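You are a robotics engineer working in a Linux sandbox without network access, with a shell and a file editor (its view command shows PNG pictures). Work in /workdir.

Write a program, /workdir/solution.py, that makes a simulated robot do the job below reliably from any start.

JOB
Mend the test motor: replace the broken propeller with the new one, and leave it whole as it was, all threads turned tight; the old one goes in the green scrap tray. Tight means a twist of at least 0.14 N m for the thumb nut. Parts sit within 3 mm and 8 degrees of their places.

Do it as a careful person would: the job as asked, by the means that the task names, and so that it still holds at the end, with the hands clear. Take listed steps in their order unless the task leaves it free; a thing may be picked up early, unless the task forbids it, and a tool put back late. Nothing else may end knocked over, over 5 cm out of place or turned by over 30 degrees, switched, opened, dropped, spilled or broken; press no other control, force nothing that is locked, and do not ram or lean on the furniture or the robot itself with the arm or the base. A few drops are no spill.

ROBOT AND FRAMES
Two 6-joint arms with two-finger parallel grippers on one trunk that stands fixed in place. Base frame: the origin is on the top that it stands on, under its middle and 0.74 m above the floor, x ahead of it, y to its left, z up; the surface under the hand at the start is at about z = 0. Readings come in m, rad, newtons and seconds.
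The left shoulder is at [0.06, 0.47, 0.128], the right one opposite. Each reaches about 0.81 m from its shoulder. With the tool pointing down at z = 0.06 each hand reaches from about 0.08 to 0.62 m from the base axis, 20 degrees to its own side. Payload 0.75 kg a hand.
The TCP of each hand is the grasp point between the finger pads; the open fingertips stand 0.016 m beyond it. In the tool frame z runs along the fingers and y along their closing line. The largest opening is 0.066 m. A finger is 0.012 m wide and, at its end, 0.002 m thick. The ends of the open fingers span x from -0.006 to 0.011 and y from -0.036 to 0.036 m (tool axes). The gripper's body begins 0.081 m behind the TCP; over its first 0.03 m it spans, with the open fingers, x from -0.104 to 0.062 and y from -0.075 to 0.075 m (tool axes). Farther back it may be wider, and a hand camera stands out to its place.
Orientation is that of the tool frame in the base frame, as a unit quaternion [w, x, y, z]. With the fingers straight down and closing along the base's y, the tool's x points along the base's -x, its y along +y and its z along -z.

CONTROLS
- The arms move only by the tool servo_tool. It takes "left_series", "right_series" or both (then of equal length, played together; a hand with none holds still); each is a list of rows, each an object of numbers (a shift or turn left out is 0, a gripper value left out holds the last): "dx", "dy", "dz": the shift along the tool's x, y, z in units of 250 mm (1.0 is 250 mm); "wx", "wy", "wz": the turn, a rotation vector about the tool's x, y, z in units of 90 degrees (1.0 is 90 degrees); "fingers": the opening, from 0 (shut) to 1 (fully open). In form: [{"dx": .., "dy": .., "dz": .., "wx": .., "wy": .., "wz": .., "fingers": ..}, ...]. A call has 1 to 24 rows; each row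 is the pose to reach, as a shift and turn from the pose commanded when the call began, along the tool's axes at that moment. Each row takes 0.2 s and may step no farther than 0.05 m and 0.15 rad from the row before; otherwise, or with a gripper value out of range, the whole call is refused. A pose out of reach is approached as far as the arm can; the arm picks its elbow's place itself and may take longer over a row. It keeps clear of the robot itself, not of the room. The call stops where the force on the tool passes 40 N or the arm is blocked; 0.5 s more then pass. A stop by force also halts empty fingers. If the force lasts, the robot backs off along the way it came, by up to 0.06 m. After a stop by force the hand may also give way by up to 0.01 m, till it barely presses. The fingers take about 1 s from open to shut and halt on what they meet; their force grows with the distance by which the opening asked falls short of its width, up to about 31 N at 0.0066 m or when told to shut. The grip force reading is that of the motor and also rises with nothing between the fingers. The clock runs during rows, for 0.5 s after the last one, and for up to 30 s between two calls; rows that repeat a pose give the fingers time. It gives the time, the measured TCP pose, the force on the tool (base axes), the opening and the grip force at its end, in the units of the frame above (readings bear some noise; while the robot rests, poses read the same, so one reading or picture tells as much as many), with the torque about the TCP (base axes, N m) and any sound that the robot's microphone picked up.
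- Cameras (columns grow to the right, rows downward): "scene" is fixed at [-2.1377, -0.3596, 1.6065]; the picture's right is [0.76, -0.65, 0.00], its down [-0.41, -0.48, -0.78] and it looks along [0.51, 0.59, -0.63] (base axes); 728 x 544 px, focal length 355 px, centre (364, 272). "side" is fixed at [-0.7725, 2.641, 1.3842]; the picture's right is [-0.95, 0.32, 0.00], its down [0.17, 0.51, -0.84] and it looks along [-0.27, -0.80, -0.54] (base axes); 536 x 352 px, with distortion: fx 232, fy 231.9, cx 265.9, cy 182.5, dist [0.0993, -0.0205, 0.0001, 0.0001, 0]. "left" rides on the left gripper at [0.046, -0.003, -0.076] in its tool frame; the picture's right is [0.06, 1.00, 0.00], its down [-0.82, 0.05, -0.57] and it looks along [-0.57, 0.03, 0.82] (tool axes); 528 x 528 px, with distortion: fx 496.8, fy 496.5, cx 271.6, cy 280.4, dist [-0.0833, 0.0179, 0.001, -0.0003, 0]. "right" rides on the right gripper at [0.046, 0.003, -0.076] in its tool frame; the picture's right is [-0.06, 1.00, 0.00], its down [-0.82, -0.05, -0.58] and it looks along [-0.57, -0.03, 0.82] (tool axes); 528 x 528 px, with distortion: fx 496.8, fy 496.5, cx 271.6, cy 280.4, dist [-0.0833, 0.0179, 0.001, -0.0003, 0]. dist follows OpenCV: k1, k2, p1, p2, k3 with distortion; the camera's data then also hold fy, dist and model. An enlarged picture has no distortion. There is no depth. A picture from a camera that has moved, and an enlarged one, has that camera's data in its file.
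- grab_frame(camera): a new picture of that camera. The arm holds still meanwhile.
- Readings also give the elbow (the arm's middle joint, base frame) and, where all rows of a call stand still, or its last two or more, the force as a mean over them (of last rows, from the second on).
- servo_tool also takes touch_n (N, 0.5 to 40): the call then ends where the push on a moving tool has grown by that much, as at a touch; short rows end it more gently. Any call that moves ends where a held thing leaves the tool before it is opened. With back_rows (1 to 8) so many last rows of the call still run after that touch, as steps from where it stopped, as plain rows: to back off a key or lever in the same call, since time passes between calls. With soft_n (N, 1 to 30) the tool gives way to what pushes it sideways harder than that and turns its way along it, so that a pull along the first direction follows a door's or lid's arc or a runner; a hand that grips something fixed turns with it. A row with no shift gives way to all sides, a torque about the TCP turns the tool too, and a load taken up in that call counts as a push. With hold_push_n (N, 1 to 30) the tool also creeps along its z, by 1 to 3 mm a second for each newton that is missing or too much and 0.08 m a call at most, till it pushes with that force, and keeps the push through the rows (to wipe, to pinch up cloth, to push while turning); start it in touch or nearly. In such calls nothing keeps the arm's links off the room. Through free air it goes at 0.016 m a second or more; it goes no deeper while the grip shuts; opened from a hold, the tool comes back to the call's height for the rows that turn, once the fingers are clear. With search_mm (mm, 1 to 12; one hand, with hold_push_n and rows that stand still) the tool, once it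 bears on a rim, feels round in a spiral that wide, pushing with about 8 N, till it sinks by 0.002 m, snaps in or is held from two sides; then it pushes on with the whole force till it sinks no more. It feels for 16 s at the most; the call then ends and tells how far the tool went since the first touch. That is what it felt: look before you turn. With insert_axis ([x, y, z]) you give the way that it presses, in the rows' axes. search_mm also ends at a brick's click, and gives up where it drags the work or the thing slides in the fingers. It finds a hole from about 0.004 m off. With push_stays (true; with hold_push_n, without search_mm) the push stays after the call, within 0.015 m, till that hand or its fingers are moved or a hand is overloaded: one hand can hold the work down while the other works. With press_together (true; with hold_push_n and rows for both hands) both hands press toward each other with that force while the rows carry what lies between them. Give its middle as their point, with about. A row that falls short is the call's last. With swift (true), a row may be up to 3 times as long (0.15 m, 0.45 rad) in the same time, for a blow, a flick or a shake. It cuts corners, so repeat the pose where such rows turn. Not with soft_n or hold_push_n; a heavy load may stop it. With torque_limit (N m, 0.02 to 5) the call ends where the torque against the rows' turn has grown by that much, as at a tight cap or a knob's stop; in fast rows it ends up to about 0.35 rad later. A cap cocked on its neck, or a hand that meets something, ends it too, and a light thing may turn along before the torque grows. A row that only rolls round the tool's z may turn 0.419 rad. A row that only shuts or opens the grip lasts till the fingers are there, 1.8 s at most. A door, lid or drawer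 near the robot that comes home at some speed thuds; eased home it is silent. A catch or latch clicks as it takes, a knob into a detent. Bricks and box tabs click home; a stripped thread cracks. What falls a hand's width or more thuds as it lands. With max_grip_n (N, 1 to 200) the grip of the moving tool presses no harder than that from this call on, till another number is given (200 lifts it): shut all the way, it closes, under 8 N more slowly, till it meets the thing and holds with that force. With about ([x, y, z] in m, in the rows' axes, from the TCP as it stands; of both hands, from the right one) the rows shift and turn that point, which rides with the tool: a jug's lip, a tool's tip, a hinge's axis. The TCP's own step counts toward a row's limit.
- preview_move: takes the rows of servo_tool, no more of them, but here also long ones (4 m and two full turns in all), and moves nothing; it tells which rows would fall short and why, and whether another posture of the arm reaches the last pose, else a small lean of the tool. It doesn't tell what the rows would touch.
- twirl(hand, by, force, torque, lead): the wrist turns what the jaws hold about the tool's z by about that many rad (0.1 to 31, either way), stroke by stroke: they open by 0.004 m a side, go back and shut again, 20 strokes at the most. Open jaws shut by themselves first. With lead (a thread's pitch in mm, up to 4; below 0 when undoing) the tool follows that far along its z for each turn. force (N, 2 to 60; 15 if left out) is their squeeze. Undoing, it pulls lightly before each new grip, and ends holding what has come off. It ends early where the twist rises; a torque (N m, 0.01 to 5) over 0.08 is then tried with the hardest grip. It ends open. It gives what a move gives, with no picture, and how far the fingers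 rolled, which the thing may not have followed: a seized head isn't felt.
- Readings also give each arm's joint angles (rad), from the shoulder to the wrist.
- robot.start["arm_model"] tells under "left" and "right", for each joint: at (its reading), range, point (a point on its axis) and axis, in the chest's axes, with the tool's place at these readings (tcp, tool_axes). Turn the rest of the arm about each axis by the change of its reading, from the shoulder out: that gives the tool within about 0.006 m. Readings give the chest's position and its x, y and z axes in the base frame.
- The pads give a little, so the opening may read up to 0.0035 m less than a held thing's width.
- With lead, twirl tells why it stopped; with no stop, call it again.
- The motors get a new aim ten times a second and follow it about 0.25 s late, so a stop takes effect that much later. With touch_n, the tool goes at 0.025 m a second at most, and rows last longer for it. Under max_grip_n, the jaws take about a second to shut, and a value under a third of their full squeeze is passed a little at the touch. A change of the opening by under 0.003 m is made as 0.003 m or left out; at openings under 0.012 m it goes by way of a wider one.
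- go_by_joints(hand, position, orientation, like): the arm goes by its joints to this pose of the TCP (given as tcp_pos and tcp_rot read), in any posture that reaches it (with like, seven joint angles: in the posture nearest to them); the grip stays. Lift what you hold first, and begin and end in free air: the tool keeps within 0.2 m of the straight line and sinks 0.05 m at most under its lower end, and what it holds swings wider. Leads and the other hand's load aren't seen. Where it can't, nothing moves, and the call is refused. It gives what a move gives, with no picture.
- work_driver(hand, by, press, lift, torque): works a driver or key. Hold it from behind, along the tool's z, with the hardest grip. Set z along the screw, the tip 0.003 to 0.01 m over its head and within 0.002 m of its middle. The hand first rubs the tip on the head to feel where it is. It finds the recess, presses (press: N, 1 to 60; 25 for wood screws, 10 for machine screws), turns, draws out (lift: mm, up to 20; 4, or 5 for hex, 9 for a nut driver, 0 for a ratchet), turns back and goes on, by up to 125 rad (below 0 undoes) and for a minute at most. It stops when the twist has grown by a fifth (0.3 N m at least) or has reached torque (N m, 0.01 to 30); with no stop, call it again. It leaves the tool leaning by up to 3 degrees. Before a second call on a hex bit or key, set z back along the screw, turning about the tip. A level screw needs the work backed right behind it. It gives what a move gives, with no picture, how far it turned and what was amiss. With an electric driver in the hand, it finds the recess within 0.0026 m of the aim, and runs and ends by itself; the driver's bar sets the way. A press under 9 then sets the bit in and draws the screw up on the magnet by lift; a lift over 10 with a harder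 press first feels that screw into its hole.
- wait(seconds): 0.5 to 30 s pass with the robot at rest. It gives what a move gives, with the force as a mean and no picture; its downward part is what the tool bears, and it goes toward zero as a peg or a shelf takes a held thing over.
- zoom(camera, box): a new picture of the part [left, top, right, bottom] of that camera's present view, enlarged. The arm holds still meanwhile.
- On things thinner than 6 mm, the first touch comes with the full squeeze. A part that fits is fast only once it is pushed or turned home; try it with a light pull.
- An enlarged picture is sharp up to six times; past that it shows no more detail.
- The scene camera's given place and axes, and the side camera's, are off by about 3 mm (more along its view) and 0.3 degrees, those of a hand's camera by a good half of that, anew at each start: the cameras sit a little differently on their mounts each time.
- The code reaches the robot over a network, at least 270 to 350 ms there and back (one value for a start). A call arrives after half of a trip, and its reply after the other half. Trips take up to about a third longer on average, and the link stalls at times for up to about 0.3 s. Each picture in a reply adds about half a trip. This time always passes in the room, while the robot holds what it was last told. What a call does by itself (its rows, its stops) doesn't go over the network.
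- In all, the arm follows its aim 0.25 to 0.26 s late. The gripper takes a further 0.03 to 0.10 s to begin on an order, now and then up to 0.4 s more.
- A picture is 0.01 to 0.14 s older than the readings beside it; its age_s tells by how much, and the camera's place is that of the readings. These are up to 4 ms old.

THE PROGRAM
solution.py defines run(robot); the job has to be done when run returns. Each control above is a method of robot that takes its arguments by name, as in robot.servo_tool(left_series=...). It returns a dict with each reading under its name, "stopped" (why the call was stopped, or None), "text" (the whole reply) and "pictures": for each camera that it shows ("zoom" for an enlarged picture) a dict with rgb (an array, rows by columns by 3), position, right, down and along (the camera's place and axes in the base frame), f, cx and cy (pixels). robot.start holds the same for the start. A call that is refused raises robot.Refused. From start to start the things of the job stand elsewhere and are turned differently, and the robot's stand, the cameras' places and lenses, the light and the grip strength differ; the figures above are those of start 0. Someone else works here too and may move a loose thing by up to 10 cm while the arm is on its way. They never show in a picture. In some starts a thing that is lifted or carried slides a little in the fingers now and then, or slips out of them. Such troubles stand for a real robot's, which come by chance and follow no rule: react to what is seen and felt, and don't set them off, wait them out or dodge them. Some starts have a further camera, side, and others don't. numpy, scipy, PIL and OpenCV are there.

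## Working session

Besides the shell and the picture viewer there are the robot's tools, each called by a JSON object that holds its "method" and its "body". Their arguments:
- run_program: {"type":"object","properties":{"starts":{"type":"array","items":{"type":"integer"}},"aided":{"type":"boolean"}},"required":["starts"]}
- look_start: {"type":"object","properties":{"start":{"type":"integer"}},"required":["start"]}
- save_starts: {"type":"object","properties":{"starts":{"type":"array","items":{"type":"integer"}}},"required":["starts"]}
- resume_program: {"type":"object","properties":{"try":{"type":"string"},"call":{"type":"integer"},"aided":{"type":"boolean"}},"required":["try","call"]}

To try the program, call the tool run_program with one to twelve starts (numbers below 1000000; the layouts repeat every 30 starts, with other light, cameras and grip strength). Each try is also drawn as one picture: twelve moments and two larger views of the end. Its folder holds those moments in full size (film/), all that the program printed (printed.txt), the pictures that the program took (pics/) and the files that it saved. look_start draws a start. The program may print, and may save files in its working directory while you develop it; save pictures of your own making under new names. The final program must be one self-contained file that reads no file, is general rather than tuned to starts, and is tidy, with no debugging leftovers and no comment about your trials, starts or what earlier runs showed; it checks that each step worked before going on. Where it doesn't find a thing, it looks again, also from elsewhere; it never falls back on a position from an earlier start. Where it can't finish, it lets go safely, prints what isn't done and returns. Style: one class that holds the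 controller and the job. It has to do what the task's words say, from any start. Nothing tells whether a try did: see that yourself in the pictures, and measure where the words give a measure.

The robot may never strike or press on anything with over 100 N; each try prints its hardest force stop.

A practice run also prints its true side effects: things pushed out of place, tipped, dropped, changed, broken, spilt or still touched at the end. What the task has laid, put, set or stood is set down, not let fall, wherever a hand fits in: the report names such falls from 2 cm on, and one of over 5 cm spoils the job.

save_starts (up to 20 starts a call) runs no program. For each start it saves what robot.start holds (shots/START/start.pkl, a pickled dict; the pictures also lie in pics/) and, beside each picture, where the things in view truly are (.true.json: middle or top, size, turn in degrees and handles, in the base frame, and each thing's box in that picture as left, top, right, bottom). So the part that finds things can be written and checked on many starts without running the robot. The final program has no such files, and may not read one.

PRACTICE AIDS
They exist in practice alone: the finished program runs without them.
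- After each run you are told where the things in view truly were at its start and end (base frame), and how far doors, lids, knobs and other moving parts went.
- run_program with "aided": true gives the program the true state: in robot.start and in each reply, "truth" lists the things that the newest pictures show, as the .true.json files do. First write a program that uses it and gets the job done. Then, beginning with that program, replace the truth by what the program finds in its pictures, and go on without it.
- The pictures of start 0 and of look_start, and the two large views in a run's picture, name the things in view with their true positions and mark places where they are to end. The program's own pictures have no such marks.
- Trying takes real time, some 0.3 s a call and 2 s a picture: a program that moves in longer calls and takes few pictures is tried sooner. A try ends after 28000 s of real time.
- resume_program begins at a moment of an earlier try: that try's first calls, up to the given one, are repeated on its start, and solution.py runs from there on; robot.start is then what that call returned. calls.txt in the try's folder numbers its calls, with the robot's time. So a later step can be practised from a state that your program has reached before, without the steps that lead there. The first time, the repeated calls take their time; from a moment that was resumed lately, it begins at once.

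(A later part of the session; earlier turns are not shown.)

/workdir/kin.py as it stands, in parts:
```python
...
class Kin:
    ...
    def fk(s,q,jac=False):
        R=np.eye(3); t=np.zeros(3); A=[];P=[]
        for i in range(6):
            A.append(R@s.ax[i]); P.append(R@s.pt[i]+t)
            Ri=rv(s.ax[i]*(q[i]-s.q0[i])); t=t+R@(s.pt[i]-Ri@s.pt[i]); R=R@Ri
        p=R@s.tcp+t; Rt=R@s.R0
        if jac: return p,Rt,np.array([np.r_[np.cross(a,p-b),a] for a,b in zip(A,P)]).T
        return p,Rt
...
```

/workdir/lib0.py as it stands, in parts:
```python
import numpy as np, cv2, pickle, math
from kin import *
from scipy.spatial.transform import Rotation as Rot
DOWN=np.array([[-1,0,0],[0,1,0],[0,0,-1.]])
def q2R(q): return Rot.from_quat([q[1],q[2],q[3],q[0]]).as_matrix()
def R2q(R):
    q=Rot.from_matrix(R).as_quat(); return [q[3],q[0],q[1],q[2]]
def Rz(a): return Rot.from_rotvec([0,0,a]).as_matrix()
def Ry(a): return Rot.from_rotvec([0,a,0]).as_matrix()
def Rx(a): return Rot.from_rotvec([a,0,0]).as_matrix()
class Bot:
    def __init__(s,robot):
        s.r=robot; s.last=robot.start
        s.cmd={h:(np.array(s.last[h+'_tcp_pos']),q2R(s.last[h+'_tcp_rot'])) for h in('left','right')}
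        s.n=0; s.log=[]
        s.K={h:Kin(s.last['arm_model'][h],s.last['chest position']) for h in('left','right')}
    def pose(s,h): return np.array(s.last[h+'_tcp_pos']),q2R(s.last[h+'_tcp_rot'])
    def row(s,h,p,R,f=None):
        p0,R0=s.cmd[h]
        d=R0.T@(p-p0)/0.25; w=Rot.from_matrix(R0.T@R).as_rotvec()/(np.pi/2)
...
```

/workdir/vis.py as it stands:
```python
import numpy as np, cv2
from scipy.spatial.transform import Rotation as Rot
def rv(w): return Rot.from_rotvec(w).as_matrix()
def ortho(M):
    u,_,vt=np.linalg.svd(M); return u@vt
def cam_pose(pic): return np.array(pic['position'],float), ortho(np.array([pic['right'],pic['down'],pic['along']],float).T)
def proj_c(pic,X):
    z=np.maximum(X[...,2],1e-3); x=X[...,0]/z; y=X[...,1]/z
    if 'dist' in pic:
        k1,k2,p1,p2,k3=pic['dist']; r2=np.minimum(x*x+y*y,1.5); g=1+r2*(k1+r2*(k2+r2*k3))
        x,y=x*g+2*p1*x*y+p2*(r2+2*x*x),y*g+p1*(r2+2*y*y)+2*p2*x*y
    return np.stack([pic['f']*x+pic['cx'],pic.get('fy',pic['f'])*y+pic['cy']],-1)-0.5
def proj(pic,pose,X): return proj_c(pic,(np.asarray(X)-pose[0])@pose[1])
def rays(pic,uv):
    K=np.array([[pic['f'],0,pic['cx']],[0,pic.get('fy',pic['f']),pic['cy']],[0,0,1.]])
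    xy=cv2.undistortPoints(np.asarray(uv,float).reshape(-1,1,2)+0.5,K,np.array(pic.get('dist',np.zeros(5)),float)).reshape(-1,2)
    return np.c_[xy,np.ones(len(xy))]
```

View /workdir/v/a.png

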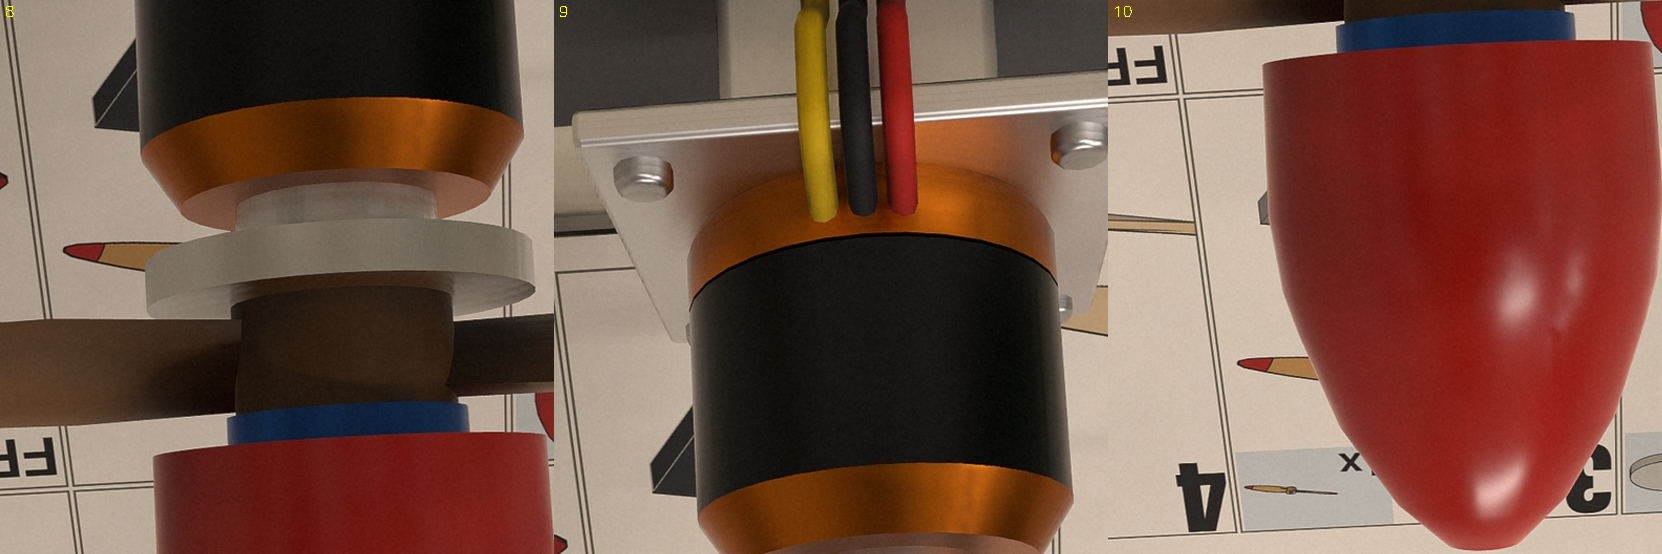

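```bash
cd /workdir; cat >> vis.py <<'E'

GEO=dict(bx=.055,by=.07,hb=.0155,bc=.0015,mw=.028,m0=.059,m1=.063,rb=.021,b0=.071,b1=.095,b2=.102,rt=.017,rd=.021,d0=.108,d1=.113,c0=.129,
         cr0=.021,cr1=.0208,cr2=.0195,cr3=.016,cr4=.0105,cr5=.004)
CONE_Z=np.array([.129,.140,.152,.164,.174,.180])
def channels(pic):
    if 'ch' not in pic:
        im=cv2.GaussianBlur(pic['rgb'].astype(np.float32),(0,0),0.7)
        grey=im.mean(2); s=im.sum(2)+30
        pic['ch']=np.dstack([grey/ np.percentile(grey,80)*160, (im[...,0]-im[...,2])/ np.percentile(grey,80)*160, (im[...,0]-im[...,1])/np.percentile(grey,80)*160])
    return pic['ch']
def ring(r,z,n=32):
    a=np.arange(n)*2*np.pi/n; return np.c_[r*np.cos(a),r*np.sin(a),np.full(n,z)]
def stand_edges(c,g,cone=True):
    """c camera place in stand frame. rows: X, tangent, way to the bright side, channel, layer"""
    out=[]
    def add(X,T,N,ch,layer):
        n=len(X); out.append(np.c_[X,np.broadcast_to(T,(n,3)),np.broadcast_to(N,(n,3)),np.full(n,ch),np.full(n,layer)])
    up=np.array([0,0,1.])
    for k in range(4):
        n=np.array([[1,0,0],[0,1,0],[-1,0,0],[0,-1,0]][k],float); t=np.cross(up,n)
        for (hn,ht,z0,z1,ch,sign,layer,m) in (((g['bx'],g['by'])[k%2],(g['by'],g['bx'])[k%2],0,g['hb'],g['bc'],1,0,28),(g['mw'],g['mw'],g['m0'],g['m1'],0.0008,-1,1,14)):
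            low=c@n>hn
            e=np.array([hn-ch,(z0+ch) if low else (z1-ch)]); v=e-np.array([c@n,c[2]]); v/=np.linalg.norm(v); w=np.array([-v[1],v[0]]); 
            if w[0]<0: w=-w
            e=e+ch*w
            s=np.linspace(-1,1,m)*(ht-0.004)
            add(e[0]*n+e[1]*up+s[:,None]*t,t,sign*(w[0]*n+w[1]*up),0,layer)
    a0=np.arctan2(c[1],c[0]); d=np.hypot(c[0],c[1])
    half=np.arccos(min(0.99,g['rb']/d))*0.85
    a=a0+np.linspace(-half,half,16); rad=np.c_[np.cos(a),np.sin(a),0*a]; tan=np.c_[-np.sin(a),np.cos(a),0*a]
    add(rad*g['rb']+up*g['b0'],tan,-up,1,2)
    add(rad*g['rb']+up*g['b1'],tan,up,1,2)
    add(rad*g['rd']+up*g['d0'],tan,-up,1,3)
    if cone:
        cr=np.array([g[f'cr{i}'] for i in range(6)]); cz=CONE_Z.copy(); cz[0]=g['c0']
        add(rad*cr[0]+up*cz[0],tan,up,2,5)
        from scipy.interpolate import CubicSpline
        sp=CubicSpline(cz,cr); z=np.linspace(cz[0]+.002,cz[-1]-.002,24); r=sp(z); dr=sp(z,1)
        co=(r+dr*(c[2]-z))/d
        for sg in(-1,1):
            a=a0+sg*np.arccos(np.clip(co,-1,1)); rad=np.c_[np.cos(a),np.sin(a),0*a]
            N=rad-dr[:,None]*up; X=rad*r[:,None]+z[:,None]*up; T=np.cross(N,X-c); T/=np.linalg.norm(T,axis=1)[:,None]
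            add(X,T,-N,2,np.where(np.abs(co)<0.98,5,-1))
    return np.vstack(out)
def hull_mask(mask,uv,val,grow):
    h=cv2.convexHull(np.clip(np.round(uv),-5000,5000).astype(np.int32))
    cv2.fillConvexPoly(mask,h,val)
    if grow>0: cv2.polylines(mask,[h],True,val,int(2*grow+1))
def box(hx,hy,z0,z1): return np.array([[a*hx,b*hy,z] for a in(-1,1) for b in(-1,1) for z in(z0,z1)])
def finger_polys(gap):
    P=[]
    for s in(-1,1):
        P.append(np.array([[.0065,s*(gap/2),.0165],[-.0065,s*gap/2,.0165],[-.013,s*gap/2,-.06],[.0065,s*(gap/2+.003),.0165],[.020,s*(gap/2+.022),-.03],[0,s*(gap/2+.05),-.06],[.02,s*(gap/2+.08),-.03]]))
    return P
def cover(pic,pose,g,gap,mount,cone=True,prop=True,grow=3):
    mask=np.zeros(pic['rgb'].shape[:2],np.uint8); P=lambda X:proj(pic,pose,X); k=pic['f']/497
    hull_mask(mask,P(box(g['mw'],g['mw'],g['m0'],g['m1'])),1,grow*k)
    hull_mask(mask,P(box(.016,.016,g['hb'],g['m0'])),1,grow*k)
    hull_mask(mask,P(np.vstack([ring(g['rb'],g['m1']),ring(g['rb'],g['b1'])])),2,grow*k)
    hull_mask(mask,P(np.vstack([ring(g['rd'],g['d0']),ring(g['rd'],g['d1'])])),3,grow*k)
    hull_mask(mask,P(box(.008,.008,.05,.072)+[-.026,0,0]),4,grow*k)
    hull_mask(mask,P(box(.008,.005,.06,.09)+[.034,0,0]),2,grow*k)
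    if prop: hull_mask(mask,P(box(.012,.115,.114,.124)),4,grow*k)
    if cone: hull_mask(mask,P(np.vstack([ring(g[f'cr{i}'],CONE_Z[i]) for i in range(6)])),5,grow*k)
    for F in finger_polys(gap): hull_mask(mask,proj(pic,mount,F),9,8*k)
    return mask
def normals(pic,pose,E):
    uv=proj(pic,pose,E[:,:3]); t=proj(pic,pose,E[:,:3]+1e-4*E[:,3:6])-uv; t/=np.linalg.norm(t,axis=1)[:,None]+1e-12
    n=np.c_[-t[:,1],t[:,0]]; b=proj(pic,pose,E[:,:3]+1e-4*E[:,6:9])-uv
    return uv,t,n*np.where((n*b).sum(1)<0,-1,1)[:,None]
def search(pic,uv,t,n,ch,reach,floor=2.0):
    C=channels(pic); s=np.arange(-reach-1.5,reach+1.6,0.5)
    prof=0
    for o in(-2,-1,0,1,2):
        xy=(uv[:,None]+o*t[:,None]+s[None,:,None]*n[:,None]).astype(np.float32)
        prof=prof+cv2.remap(C,xy[...,0],xy[...,1],cv2.INTER_LINEAR,borderMode=cv2.BORDER_REPLICATE)[np.arange(len(uv)),:,ch.astype(int)]/5
    G=prof[:,2:]-prof[:,:-2]; s=s[1:-1]
    W=G*np.exp(-0.5*(s/reach)**2)
    peak=np.zeros_like(G,bool); peak[:,1:-1]=(G[:,1:-1]>=G[:,:-2])&(G[:,1:-1]>G[:,2:])
    i=np.argmax(np.where(peak,W,-1),1).clip(1,len(s)-2); r=np.arange(len(uv))
    a,b,c=G[r,i-1],G[r,i],G[r,i+1]; den=a-2*b+c
    off=s[i]+0.25*np.where(den<-1e-6,(a-c)/np.minimum(den,-1e-6),0).clip(-2,2)
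    return off,np.where(peak[r,i]&(b>floor),b,0)
def visible(pic,uv,layer,mask,m=4):
    h,w=mask.shape; ok=(uv[:,0]>m)&(uv[:,0]<w-m)&(uv[:,1]>m)&(uv[:,1]<h-m)&(layer>=0)
    u=np.clip(np.round(uv).astype(int),0,[w-1,h-1])
    return ok&(mask[u[:,1],u[:,0]]<=layer)
def moved(pose,d,pivot):
    R=rv(d[3:]); return (R@(pose[0]-pivot)+pivot+d[:3],R@pose[1])
def fit_stand(pic,pose,g,gap,mount,reaches=(14,8,4,3,2.5),**kw):
    pivot=np.array([0,0,.08]); k=pic['f']/497
    for reach in reaches:
        E=stand_edges(pose[0],g,kw.get('cone',True)); mask=cover(pic,pose,g,gap,mount,**kw)
        uv,t,n=normals(pic,pose,E); vis=visible(pic,uv,E[:,10],mask)
        off,st=search(pic,uv,t,n,E[:,9],reach*k); ok=vis&(st>0)
        X=E[ok,:3]; tgt=(uv+off[:,None]*n)[ok]; nn=n[ok]; w0=np.minimum(st[ok]/10,1)
        for it in range(5):
            f=lambda P:((proj(pic,P,X)-tgt)*nn).sum(1)
            r=f(pose); J=np.array([(f(moved(pose,d,pivot))-r)/1e-5 for d in np.eye(6)*1e-5]).T
            w=w0/(1+(r/(max(0.4,reach/5)*k))**2)
            H=J.T@(w[:,None]*J)+np.diag([1e4]*3+[1e2]*3)
            pose=moved(pose,-np.linalg.solve(H,J.T@(w*r)),pivot)
    return pose,dict(ok=ok,vis=vis,tgt=tgt,n=nn,r=r,w=w,uv=uv,H=H,mask=mask,E=E)
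def draw_fit(pic,info,sc=2):
    im=cv2.resize(pic['rgb'][:,:,::-1],None,fx=sc,fy=sc,interpolation=cv2.INTER_CUBIC)
    good=np.zeros(len(info['uv']),bool); good[np.where(info['ok'])[0][np.abs(info['r'])<1]]=True
    for u,v,gd in zip(info['uv'],info['vis'],good):
        if v: cv2.circle(im,tuple(np.round((u+.5)*sc-.5).astype(int)),1,(0,255,0) if gd else (255,0,255),-1)
    for c in cv2.findContours((info['mask']==9).astype(np.uint8),cv2.RETR_LIST,cv2.CHAIN_APPROX_SIMPLE)[0]: cv2.polylines(im,[(c*sc).astype(np.int32)],True,(255,255,0),1)
    return im
def tile(ims,cols,out='v/a.png'):
    h=max(i.shape[0] for i in ims); w=max(i.shape[1] for i in ims); rows=(len(ims)+cols-1)//cols
    M=np.zeros((rows*h,cols*w,3),np.uint8)
    for k,i in enumerate(ims):
        r,c=divmod(k,cols); M[r*h:r*h+i.shape[0],c*w:c*w+i.shape[1]]=i
    cv2.imwrite(out,M)
MOUNT=(np.array([0.046,0.003,-0.0755]),ortho(np.array([[-.0598,.9982,0],[-.8175,-.049,-.574],[-.573,-.0343,.819]]).T))
E
cat > ba1.py <<'E'
import pickle,numpy as np
from vis import *
from lib0 import q2R
from scipy.optimize import least_squares
np.set_printoptions(precision=2,suppress=True,linewidth=150)
L=pickle.load(open('runs/004_start0/log.pkl','rb'))
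O=np.array([0.39,-0.04,0]); g=dict(GEO)
idx=[0,1,2,4,5,6,7,11,12,13,14,15,16,17,18,19,20]
P={}
for i in idx:
    p,R=cam_pose(L[i]['pic']); P[i]=(p-O+[-.002,.001,.005],rv(np.radians([1.1,.6,-.8]))@R)
keys=[k for k in g if k not in('bx','by','d1','b2','rt')]
for rnd in range(4):
    I={}
    for i in idx: P[i],I[i]=fit_stand(L[i]['pic'],P[i],g,L[i]['rd']['right_finger_gap'],MOUNT,reaches=(14,8,4,3) if rnd==0 else (4,3))
    def res(x):
        gg=dict(g); gg.update({k:g[k]+v for k,v in zip(keys,x)}); r=[]
        for j,i in enumerate(idx):
            pose=moved(P[i],x[len(keys)+6*j:][:6],np.array([0,0,.08])); E=stand_edges(P[i][0],gg)[I[i]['ok']]
            r.append(((proj(L[i]['pic'],pose,E[:,:3])-I[i]['tgt'])*I[i]['n']).sum(1))
        return np.concatenate(r+[x[:len(keys)]*300])
    s=least_squares(res,np.zeros(len(keys)+6*len(idx)),loss='cauchy',f_scale=0.5,x_scale=1e-3,max_nfev=8)
    g.update({k:g[k]+v for k,v in zip(keys,s.x)})
    for j,i in enumerate(idx): P[i]=moved(P[i],s.x[len(keys)+6*j:][:6],np.array([0,0,.08]))
    print({k:round(float(v)*1000,2) for k,v in g.items()},np.median(np.abs(s.fun)))
for i in idx:
    p,R=cam_pose(L[i]['pic']); dR=P[i][1]@R.T
    tt=P[i][0]+O-P[i][1]@MOUNT[1].T@MOUNT[0]; tr=p-R@MOUNT[1].T@MOUNT[0]
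    print(i,'tcp',tr*1000,'err',(tt-tr)*1000,np.degrees(Rot.from_matrix(dR).as_rotvec()),I[i]['vis'].sum(),(np.abs(I[i]['r'])<1).sum(),'sd',np.sqrt(np.diag(np.linalg.inv(I[i]['H'])))*.4*np.r_[[1000]*3,[57]*3])
tile([draw_fit(L[i]['pic'],I[i],1.1) for i in (1,6,7,12,15,16)],3)
pickle.dump((g,P),open('v/ba1.pkl','wb'))
E
time python3 ba1.py
```

```text
{'bx': 55.0, 'by': 70.0, 'hb': 20.37, 'bc': 6.97, 'mw': 28.02, 'm0': 59.73, 'm1': 62.51, 'rb': 21.09, 'b0': 71.57, 'b1': 95.06, 'b2': 102.0, 'rt': 17.0, 'rd': 20.95, 'd0': 106.75, 'd1': 113.0, 'c0': 128.14, 'cr0': 20.82, 'cr1': 20.87, 'cr2': 19.59, 'cr3': 15.37, 'cr4': 9.25, 'cr5': 2.55} 0.20160781736117817
{'bx': 55.0, 'by': 70.0, 'hb': 22.94, 'bc': 8.93, 'mw': 28.06, 'm0': 60.65, 'm1': 63.05, 'rb': 21.17, 'b0': 72.49, 'b1': 95.8, 'b2': 102.0, 'rt': 17.0, 'rd': 20.96, 'd0': 107.25, 'd1': 113.0, 'c0': 128.55, 'cr0': 20.83, 'cr1': 20.91, 'cr2': 19.69, 'cr3': 15.5, 'cr4': 9.62, 'cr5': 3.21} 0.1981484136488905
{'bx': 55.0, 'by': 70.0, 'hb': 23.64, 'bc': 9.55, 'mw': 28.06, 'm0': 60.93, 'm1': 63.25, 'rb': 21.15, 'b0': 72.75, 'b1': 96.02, 'b2': 102.0, 'rt': 17.0, 'rd': 20.93, 'd0': 107.45, 'd1': 113.0, 'c0': 128.76, 'cr0': 20.82, 'cr1': 20.9, 'cr2': 19.72, 'cr3': 15.58, 'cr4': 9.73, 'cr5': 3.45} 0.1937224470191668
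{'bx': 55.0, 'by': 70.0, 'hb': 24.06, 'bc': 9.95, 'mw': 28.05, 'm0': 61.09, 'm1': 63.34, 'rb': 21.14, 'b0': 72.87, 'b1': 96.13, 'b2': 102.0, 'rt': 17.0, 'rd': 20.93, 'd0': 107.56, 'd1': 113.0, 'c0': 128.86, 'cr0': 20.82, 'cr1': 20.9, 'cr2': 19.74, 'cr3': 15.62, 'cr4': 9.8, 'cr5': 3.59} 0.190786035770407
0 tcp [294.77 -64.34 249.76] err [1.18 1.58 6.36] [ 1.1   1.45 -0.74] 207 205 sd [0.07 0.03 0.14 0.02 0.04 0.06]
1 tcp [295.3  -63.9  249.36] err [1.82 1.88 6.26] [ 1.09  1.55 -0.8 ] 150 149 sd [0.1  0.03 0.21 0.03 0.06 0.06]
2 tcp [294.21 -63.97 249.42] err [2.46 1.63 5.98] [ 1.12  1.66 -0.78] 105 105 sd [0.15 0.03 0.31 0.04 0.08 0.07]
4 tcp [292.56 -44.83 174.14] err [-0.57  1.99  7.51] [ 1.13  1.84 -0.95] 233 206 sd [0.06 0.02 0.08 0.02 0.04 0.05]
5 tcp [308.6  -40.91 103.56] err [-1.47  2.33  3.31] [ 1.13 -0.41 -1.1 ] 146 125 sd [0.05 0.03 0.05 0.03 0.03 0.04]
6 tcp [313.02 -40.94  92.94] err [-2.66  1.36  2.05] [ 1.43 -0.61 -0.8 ] 177 121 sd [0.05 0.03 0.03 0.02 0.04 0.04]
7 tcp [313.52 -41.03 118.35] err [-3.51  0.66  0.38] [ 1.3  -0.49 -0.71] 186 143 sd [0.07 0.02 0.02 0.02 0.04 0.08]
11 tcp [303.96 -41.22 215.56] err [0.54 1.65 6.28] [ 1.11  1.38 -0.82] 214 213 sd [0.05 0.02 0.11 0.02 0.04 0.05]
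12 tcp [353.85 -47.77 208.24] err [-0.31  1.54  4.71] [ 1.11  0.7  -0.72] 193 188 sd [0.03 0.02 0.1  0.02 0.03 0.05]
13 tcp [ 315.46 -116.77  210.16] err [-1.72  1.47  6.52] [ 1.03  0.7  -0.96] 188 180 sd [0.06 0.06 0.13 0.03 0.04 0.06]
14 tcp [ 392.97 -139.3   209.45] err [-1.45  0.89  3.47] [ 1.65  0.13 -0.85] 165 141 sd [0.02 0.1  0.11 0.04 0.02 0.05]
15 tcp [395.   -90.66 199.25] err [-1.68  1.25  4.78] [ 0.97  0.18 -0.82] 152 141 sd [0.02 0.05 0.09 0.04 0.02 0.05]
16 tcp [ 463.65 -118.54  186.35] err [-1.55  0.88  6.4 ] [ 0.73 -0.53 -0.58] 189 153 sd [0.05 0.06 0.11 0.04 0.04 0.05]
17 tcp [340.84 -99.55 206.28] err [-1.63  1.34  5.83] [ 1.16  0.43 -0.9 ] 175 173 sd [0.04 0.05 0.11 0.03 0.03 0.05]
18 tcp [308.34 -41.17 214.69] err [0.39 1.48 6.36] [ 1.13  1.31 -0.79] 210 210 sd [0.05 0.02 0.11 0.02 0.04 0.05]
19 tcp [314.74  -2.79 204.05] err [0.13 1.9  6.54] [ 1.06  1.09 -0.66] 193 191 sd [0.04 0.04 0.1  0.02 0.03 0.05]
20 tcp [303.43 -36.09 206.07] err [0.4  1.7  6.53] [ 1.15  1.39 -0.83] 216 216 sd [0.05 0.02 0.1  0.02 0.04 0.05]
real	2m33.047s
user	2m35.906s
sys	0m0.451s
```

View /workdir/v/a.png

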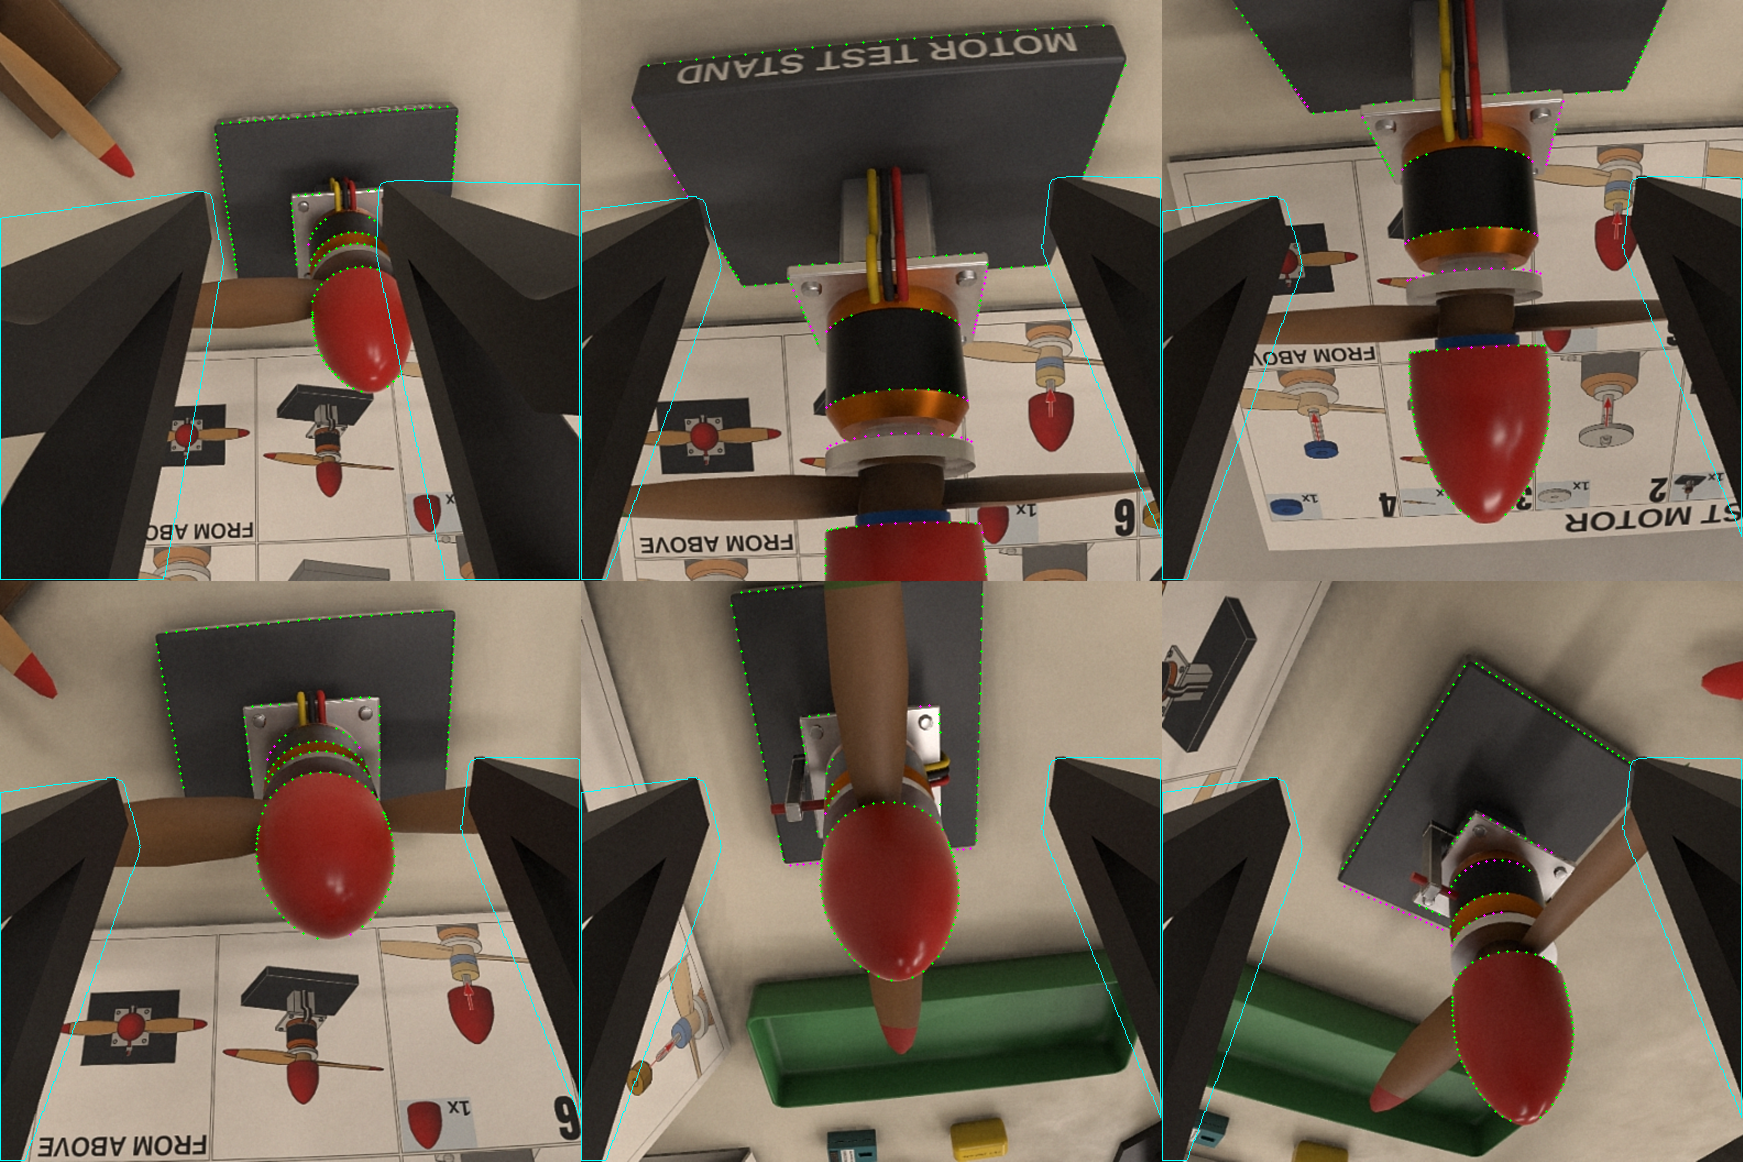

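```bash
cd /workdir; python3 - <<'E'
s=open('vis.py').read()
s=s.replace("""            low=c@n>hn
""","""            low=c@n>hn; graze=(c@n-hn)/(c[2]-z1)
            if layer==0 and -0.02<graze<0.45: layer=-1
""")
open('vis.py','w').write(s)
E
cat > ba1.py <<'E'
import pickle,numpy as np
from vis import *
from lib0 import q2R
np.set_printoptions(precision=2,suppress=True,linewidth=150)
L=pickle.load(open('runs/004_start0/log.pkl','rb'))
O=np.array([0.39,-0.04,0]); g=dict(GEO)
idx=[0,1,2,4,5,6,7,8,9,10,11,12,13,14,15,16,17,18,19,20]
P={}
for i in idx:
    p,R=cam_pose(L[i]['pic']); P[i]=(p-O+[-.002,.001,.005],rv(np.radians([1.1,.6,-.8]))@R)
keys=[k for k in g if k not in('bx','by','d1','b2','rt','bc')]
piv=np.array([0,0,.08])
def mnt(i):
    if 'zoom' not in L[i]: return MOUNT
    a=cam_pose(L[i]['pic']); b=cam_pose(L[7]['pic']); return (MOUNT[0],MOUNT[1]@b[1].T@a[1])
for rnd in range(6):
    I={}
    for i in idx:
        if 'zoom' in L[i]:
            P[i]=P[7]; P[i],I[i]=fit_stand(L[i]['pic'],P[i],g,0.066,MOUNT,reaches=(2,2)); P[i]=P[7]; continue
        P[i],I[i]=fit_stand(L[i]['pic'],P[i],g,L[i]['rd']['right_finger_gap'],MOUNT,reaches=(14,8,4,3) if rnd==0 else (4,3))
    nk=len(keys); N=nk+6*len(idx); H=np.zeros((N,N)); B=np.zeros(N); allr=[]
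    for j,i in enumerate(idx):
        if 'zoom' in L[i]: continue
        def f(gg,pose,E=None):
            if E is None: E=stand_edges(P[i][0],gg)[I[i]['ok']]
            return ((proj(L[i]['pic'],pose,E[:,:3])-I[i]['tgt'])*I[i]['n']).sum(1)
        r=f(g,P[i]); E0=stand_edges(P[i][0],g)[I[i]['ok']]; J=np.zeros((len(r),N))
        for a,k in enumerate(keys): J[:,a]=(f({**g,k:g[k]+1e-5},P[i])-r)/1e-5
        for a in range(6): J[:,nk+6*j+a]=(f(g,moved(P[i],np.eye(6)[a]*1e-5,piv),E0)-r)/1e-5
        w=1/(1+(r/.5)**2); H+=J.T@(w[:,None]*J); B+=J.T@(w*r); allr+=list(r)
    H+=np.eye(N)*1e2; H[keys.index('d0'),keys.index('d0')]+=1e5
    x=-np.linalg.solve(H,B)
    g.update({k:g[k]+v for k,v in zip(keys,x)})
    for j,i in enumerate(idx): P[i]=moved(P[i],x[nk+6*j:][:6],piv)
print({k:round(float(v)*1000,2) for k,v in g.items()},np.median(np.abs(allr)))
for i in idx:
    if 'zoom' in L[i]: continue
    p,R=cam_pose(L[i]['pic']); dR=P[i][1]@R.T
    tt=P[i][0]+O-P[i][1]@MOUNT[1].T@MOUNT[0]; tr=p-R@MOUNT[1].T@MOUNT[0]
    print(i,'tcp',tr*1000,'err',(tt-tr)*1000,np.degrees(Rot.from_matrix(dR).as_rotvec()),I[i]['vis'].sum(),(np.abs(I[i]['r'])<1).sum(),'sd',np.sqrt(np.diag(np.linalg.inv(I[i]['H'])))*.4*np.r_[[1000]*3,[57]*3])
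tile([draw_fit(L[i]['pic'],I[i],1.1) for i in (5,6,7,4,15,16)],3)
pickle.dump((g,P),open('v/ba1.pkl','wb'))
E
time python3 ba1.py
```

```text
{'bx': 55.0, 'by': 70.0, 'hb': 15.47, 'bc': 1.5, 'mw': 28.03, 'm0': 58.12, 'm1': 61.81, 'rb': 20.99, 'b0': 70.0, 'b1': 93.74, 'b2': 102.0, 'rt': 17.0, 'rd': 21.04, 'd0': 105.61, 'd1': 113.0, 'c0': 126.73, 'cr0': 20.93, 'cr1': 20.93, 'cr2': 19.34, 'cr3': 14.66, 'cr4': 7.89, 'cr5': -0.17} 0.14728250459279055
0 tcp [294.77 -64.34 249.76] err [-0.28  1.42  4.49] [ 1.12  1.07 -0.73] 181 179 sd [0.08 0.03 0.14 0.02 0.09 0.08]
1 tcp [295.3  -63.9  249.36] err [0.22 1.9  4.46] [ 1.11  1.14 -0.88] 122 122 sd [0.11 0.03 0.24 0.03 0.11 0.1 ]
2 tcp [294.21 -63.97 249.42] err [0.94 1.58 4.5 ] [ 1.14  1.34 -0.79] 76 76 sd [0.16 0.05 0.32 0.05 0.16 0.19]
4 tcp [292.56 -44.83 174.14] err [-2.52  1.94  3.48] [ 1.14  0.38 -0.91] 204 192 sd [0.07 0.02 0.07 0.01 0.04 0.05]
5 tcp [308.6  -40.91 103.56] err [-2.69  2.31  2.95] [ 1.13  0.29 -1.08] 148 133 sd [0.05 0.03 0.05 0.02 0.03 0.04]
6 tcp [313.02 -40.94  92.94] err [-4.11  1.43  1.41] [ 1.35  0.56 -0.89] 173 139 sd [0.05 0.02 0.03 0.02 0.04 0.04]
7 tcp [313.52 -41.03 118.35] err [-4.82  0.5  -0.09] [ 1.33  0.77 -0.59] 184 151 sd [0.07 0.02 0.02 0.01 0.03 0.07]
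11 tcp [303.96 -41.22 215.56] err [-0.76  1.63  4.31] [ 1.11  0.93 -0.79] 186 182 sd [0.07 0.02 0.11 0.02 0.08 0.07]
12 tcp [353.85 -47.77 208.24] err [-0.68  1.45  3.3 ] [ 1.12  0.65 -0.63] 162 158 sd [0.04 0.02 0.11 0.02 0.06 0.08]
13 tcp [ 315.46 -116.77  210.16] err [-1.82  0.75  3.89] [ 1.28  0.51 -0.75] 134 124 sd [0.08 0.09 0.14 0.03 0.09 0.17]
14 tcp [ 392.97 -139.3   209.45] err [-1.38  0.33  2.5 ] [ 1.45  0.14 -0.82] 146 138 sd [0.02 0.1  0.11 0.04 0.02 0.05]
15 tcp [395.   -90.66 199.25] err [-1.64  0.2   3.05] [ 1.42  0.18 -0.8 ] 142 135 sd [0.02 0.06 0.09 0.04 0.02 0.04]
16 tcp [ 463.65 -118.54  186.35] err [-0.79 -0.14  3.08] [ 1.4  -0.04 -0.6 ] 136 121 sd [0.07 0.08 0.1  0.03 0.08 0.19]
17 tcp [340.84 -99.55 206.28] err [-1.37  1.08  3.69] [ 1.26  0.55 -0.76] 126 120 sd [0.06 0.07 0.13 0.03 0.07 0.15]
18 tcp [308.34 -41.17 214.69] err [-0.92  1.5   4.43] [ 1.13  0.86 -0.79] 184 182 sd [0.07 0.02 0.11 0.02 0.08 0.07]
19 tcp [314.74  -2.79 204.05] err [-0.71  2.38  4.62] [ 1.06  0.73 -0.78] 141 140 sd [0.07 0.05 0.12 0.02 0.08 0.11]
20 tcp [303.43 -36.09 206.07] err [-0.94  1.76  4.39] [ 1.14  0.85 -0.82] 186 179 sd [0.07 0.02 0.1  0.02 0.08 0.06]
real	0m10.726s
user	0m15.235s
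sys	0m0.365s
```

```bash
cd /workdir; python3 - <<'E'
s=open('vis.py').read()
s=s.replace("hb=.0155,bc=.0015,mw=.028,m0=.059,m1=.063,rb=.021,b0=.071,b1=.095","hb=.018,h0=0.0,bc=.002,mw=.028,m0=.060,m1=.064,rb=.021,b0=.072,b1=.096")
s=s.replace("[k%2],0,g['hb']","[k%2],g['h0'],g['hb']")
open('vis.py','w').write(s)
s=open('ba1.py').read()
s=s.replace("('bx','by','d1','b2','rt','bc')","('d1','b2','rt','d0','b1','c0','hb')")
s+='''
from kin import *
st=pickle.load(open('shots/0/start.pkl','rb')); K=Kin(st['arm_model']['right'],st['chest position'])
rows=[];ys=[]
for i in idx:
    if 'zoom' in L[i]: continue
    p,R=cam_pose(L[i]['pic']); q=np.array(L[i]['rd']['right_joint angles'])[K.idx]; tp,tR,J=K.fk(q,True)
    Jc=J.copy(); Jc[:3]+=np.cross(J[3:].T,p-tp).T
    M=np.zeros((6,6)); M[:3,:3]=tR; M[3:,3:]=tR
    tau=J[2]
    rows.append(np.c_[Jc,M,Jc[:,[1,2,4]]*tau[[1,2,4]],np.r_[np.eye(3),np.zeros((3,3))]]); ys.append(np.r_[P[i][0]+O-p,Rot.from_matrix(P[i][1]@R.T).as_rotvec()])
W=np.r_[[1/.0003]*3,[1/.002]*3]
for name,sd in (('offsets+mount',[.03]*6+[.002]*3+[.003]*3+[1e-6]*3+[1e-6]*3),('+sag',[.03]*6+[.002]*3+[.003]*3+[.1]*3+[1e-6]*3),('+shift',[.03]*6+[.002]*3+[.003]*3+[.1]*3+[.005]*3)):
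    A=np.vstack([r*W[:,None] for r in rows]+[np.diag(1/np.array(sd))]); y=np.concatenate([v*W for v in ys]+[np.zeros(len(sd))])
    x=np.linalg.lstsq(A,y,rcond=None)[0]; res=np.array([v-r@x for r,v in zip(rows,ys)])
    print(name,np.degrees(x[:6]),x[6:9]*1000,np.degrees(x[9:12]),x[12:15],x[15:]*1000,'rms',res.std(0)*np.r_[[1000]*3,[57.3]*3])
print(res*np.r_[[1000]*3,[57.3]*3])
'''
open('ba1.py','w').write(s)
E
python3 ba1.py | cut -c1-330 | sed 's/ sd .*//'
```

```text
Traceback (most recent call last):
  File "/workdir/ba1.py", line 32, in <module>
    H+=np.eye(N)*1e2; H[keys.index('d0'),keys.index('d0')]+=1e5
                        ~~~~~~~~~~^^^^^^
ValueError: 'd0' is not in list
```

```bash
cd /workdir; sed -i "s/; H\[keys.index('d0'),keys.index('d0')\]+=1e5//" ba1.py; python3 ba1.py | cut -c1-330 | sed 's/ sd .*//'
```

```text
{'bx': 55.21, 'by': 70.27, 'hb': 18.0, 'h0': 1.74, 'bc': 2.51, 'mw': 28.11, 'm0': 60.37, 'm1': 63.84, 'rb': 21.05, 'b0': 72.26, 'b1': 96.0, 'b2': 102.0, 'rt': 17.0, 'rd': 21.16, 'd0': 108.0, 'd1': 113.0, 'c0': 129.0, 'cr0': 21.0, 'cr1': 21.02, 'cr2': 19.92, 'cr3': 15.8, 'cr4': 10.0, 'cr5': 3.76} 0.14338057269882334
0 tcp [294.77 -64.34 249.76] err [-0.77  1.38  7.18] [ 1.12  1.01 -0.73] 180 178
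1 tcp [295.3  -63.9  249.36] err [-0.35  1.86  7.2 ] [ 1.1   1.07 -0.87] 121 121
2 tcp [294.21 -63.97 249.42] err [0.4  1.53 7.3 ] [ 1.13  1.28 -0.77] 77 77
4 tcp [292.56 -44.83 174.14] err [-2.85  1.9   6.06] [ 1.14  0.39 -0.89] 204 192
5 tcp [308.6  -40.91 103.56] err [-2.81  2.32  5.31] [ 1.13  0.3  -1.09] 146 131
6 tcp [313.02 -40.94  92.94] err [-4.23  1.44  3.66] [ 1.35  0.54 -0.88] 176 141
7 tcp [313.52 -41.03 118.35] err [-4.96  0.51  2.16] [ 1.33  0.75 -0.59] 185 153
11 tcp [303.96 -41.22 215.56] err [-1.2   1.63  6.91] [ 1.11  0.86 -0.79] 186 182
12 tcp [353.85 -47.77 208.24] err [-0.89  1.42  5.94] [ 1.13  0.64 -0.61] 163 158
13 tcp [ 315.46 -116.77  210.16] err [-1.94  0.45  6.5 ] [ 1.28  0.53 -0.69] 135 125
14 tcp [ 392.97 -139.3   209.45] err [-1.37 -0.03  5.09] [ 1.46  0.14 -0.82] 150 142
15 tcp [395.   -90.66 199.25] err [-1.63 -0.04  5.63] [ 1.42  0.18 -0.8 ] 144 137
16 tcp [ 463.65 -118.54  186.35] err [-0.58 -0.39  5.61] [ 1.39 -0.01 -0.62] 137 123
17 tcp [340.84 -99.55 206.28] err [-1.52  0.82  6.2 ] [ 1.27  0.51 -0.69] 126 121
18 tcp [308.34 -41.17 214.69] err [-1.37  1.51  7.01] [ 1.13  0.78 -0.79] 185 183
19 tcp [314.74  -2.79 204.05] err [-0.98  2.52  7.14] [ 1.05  0.7  -0.78] 145 144
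20 tcp [303.43 -36.09 206.07] err [-1.41  1.77  6.89] [ 1.14  0.75 -0.81] 188 182
offsets+mount [-0.37 -0.5   0.45  1.22 -0.66  0.62] [ 0.84  1.1  -4.41] [ 0.06  0.01 -0.02] [-0.  0. -0.] [-0. -0. -0.] rms [1.19 0.47 0.94 0.07 0.29 0.14]
+sag [-0.37 -1.11  0.99  1.22 -0.69  0.61] [ 0.81  1.15 -4.45] [ 0.07  0.02 -0.02] [-0.02  0.03 -0.06] [-0. -0. -0.] rms [1.22 0.45 0.87 0.06 0.3  0.13]
+shift [ 0.02 -0.28 -0.93  1.25 -0.68  1.  ] [ 0.5   1.89 -4.3 ] [ 0.12  0.01 -0.02] [-0.01 -0.05 -0.01] [ 1.42 -4.66  2.  ] rms [1.05 0.57 0.84 0.05 0.3  0.14]
[[ 1.14 -0.37  0.96 -0.03  0.34 -0.08]
 [ 1.67  0.26  1.06 -0.05  0.39 -0.22]
 [ 2.68 -0.19  1.31 -0.02  0.61 -0.12]
 [-1.62  0.03 -0.48  0.02 -0.38  0.06]
 [-1.82  0.35 -1.22  0.   -0.41  0.11]
 [-0.38  0.7  -0.49 -0.01 -0.46  0.14]
 [-0.04  0.9   0.31 -0.09 -0.48  0.16]
 [ 0.27 -0.21  0.6  -0.    0.19 -0.06]
 [-0.04 -0.57 -0.29 -0.03  0.1   0.04]
 [ 0.09 -1.07 -0.33  0.05  0.09  0.24]
 [-0.36 -0.27 -1.66  0.09 -0.05  0.03]
 [-0.39 -0.15 -0.86  0.1  -0.11 -0.05]
 [-0.67  0.62 -0.54 -0.01 -0.1  -0.03]
 [ 0.33 -0.67 -0.44  0.04  0.09  0.17]
 [-0.02 -0.36  0.66  0.02  0.11 -0.07]
 [-0.75  1.15  0.88 -0.05 -0.   -0.28]
 [-0.09 -0.18  0.55  0.03  0.08 -0.07]]
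```

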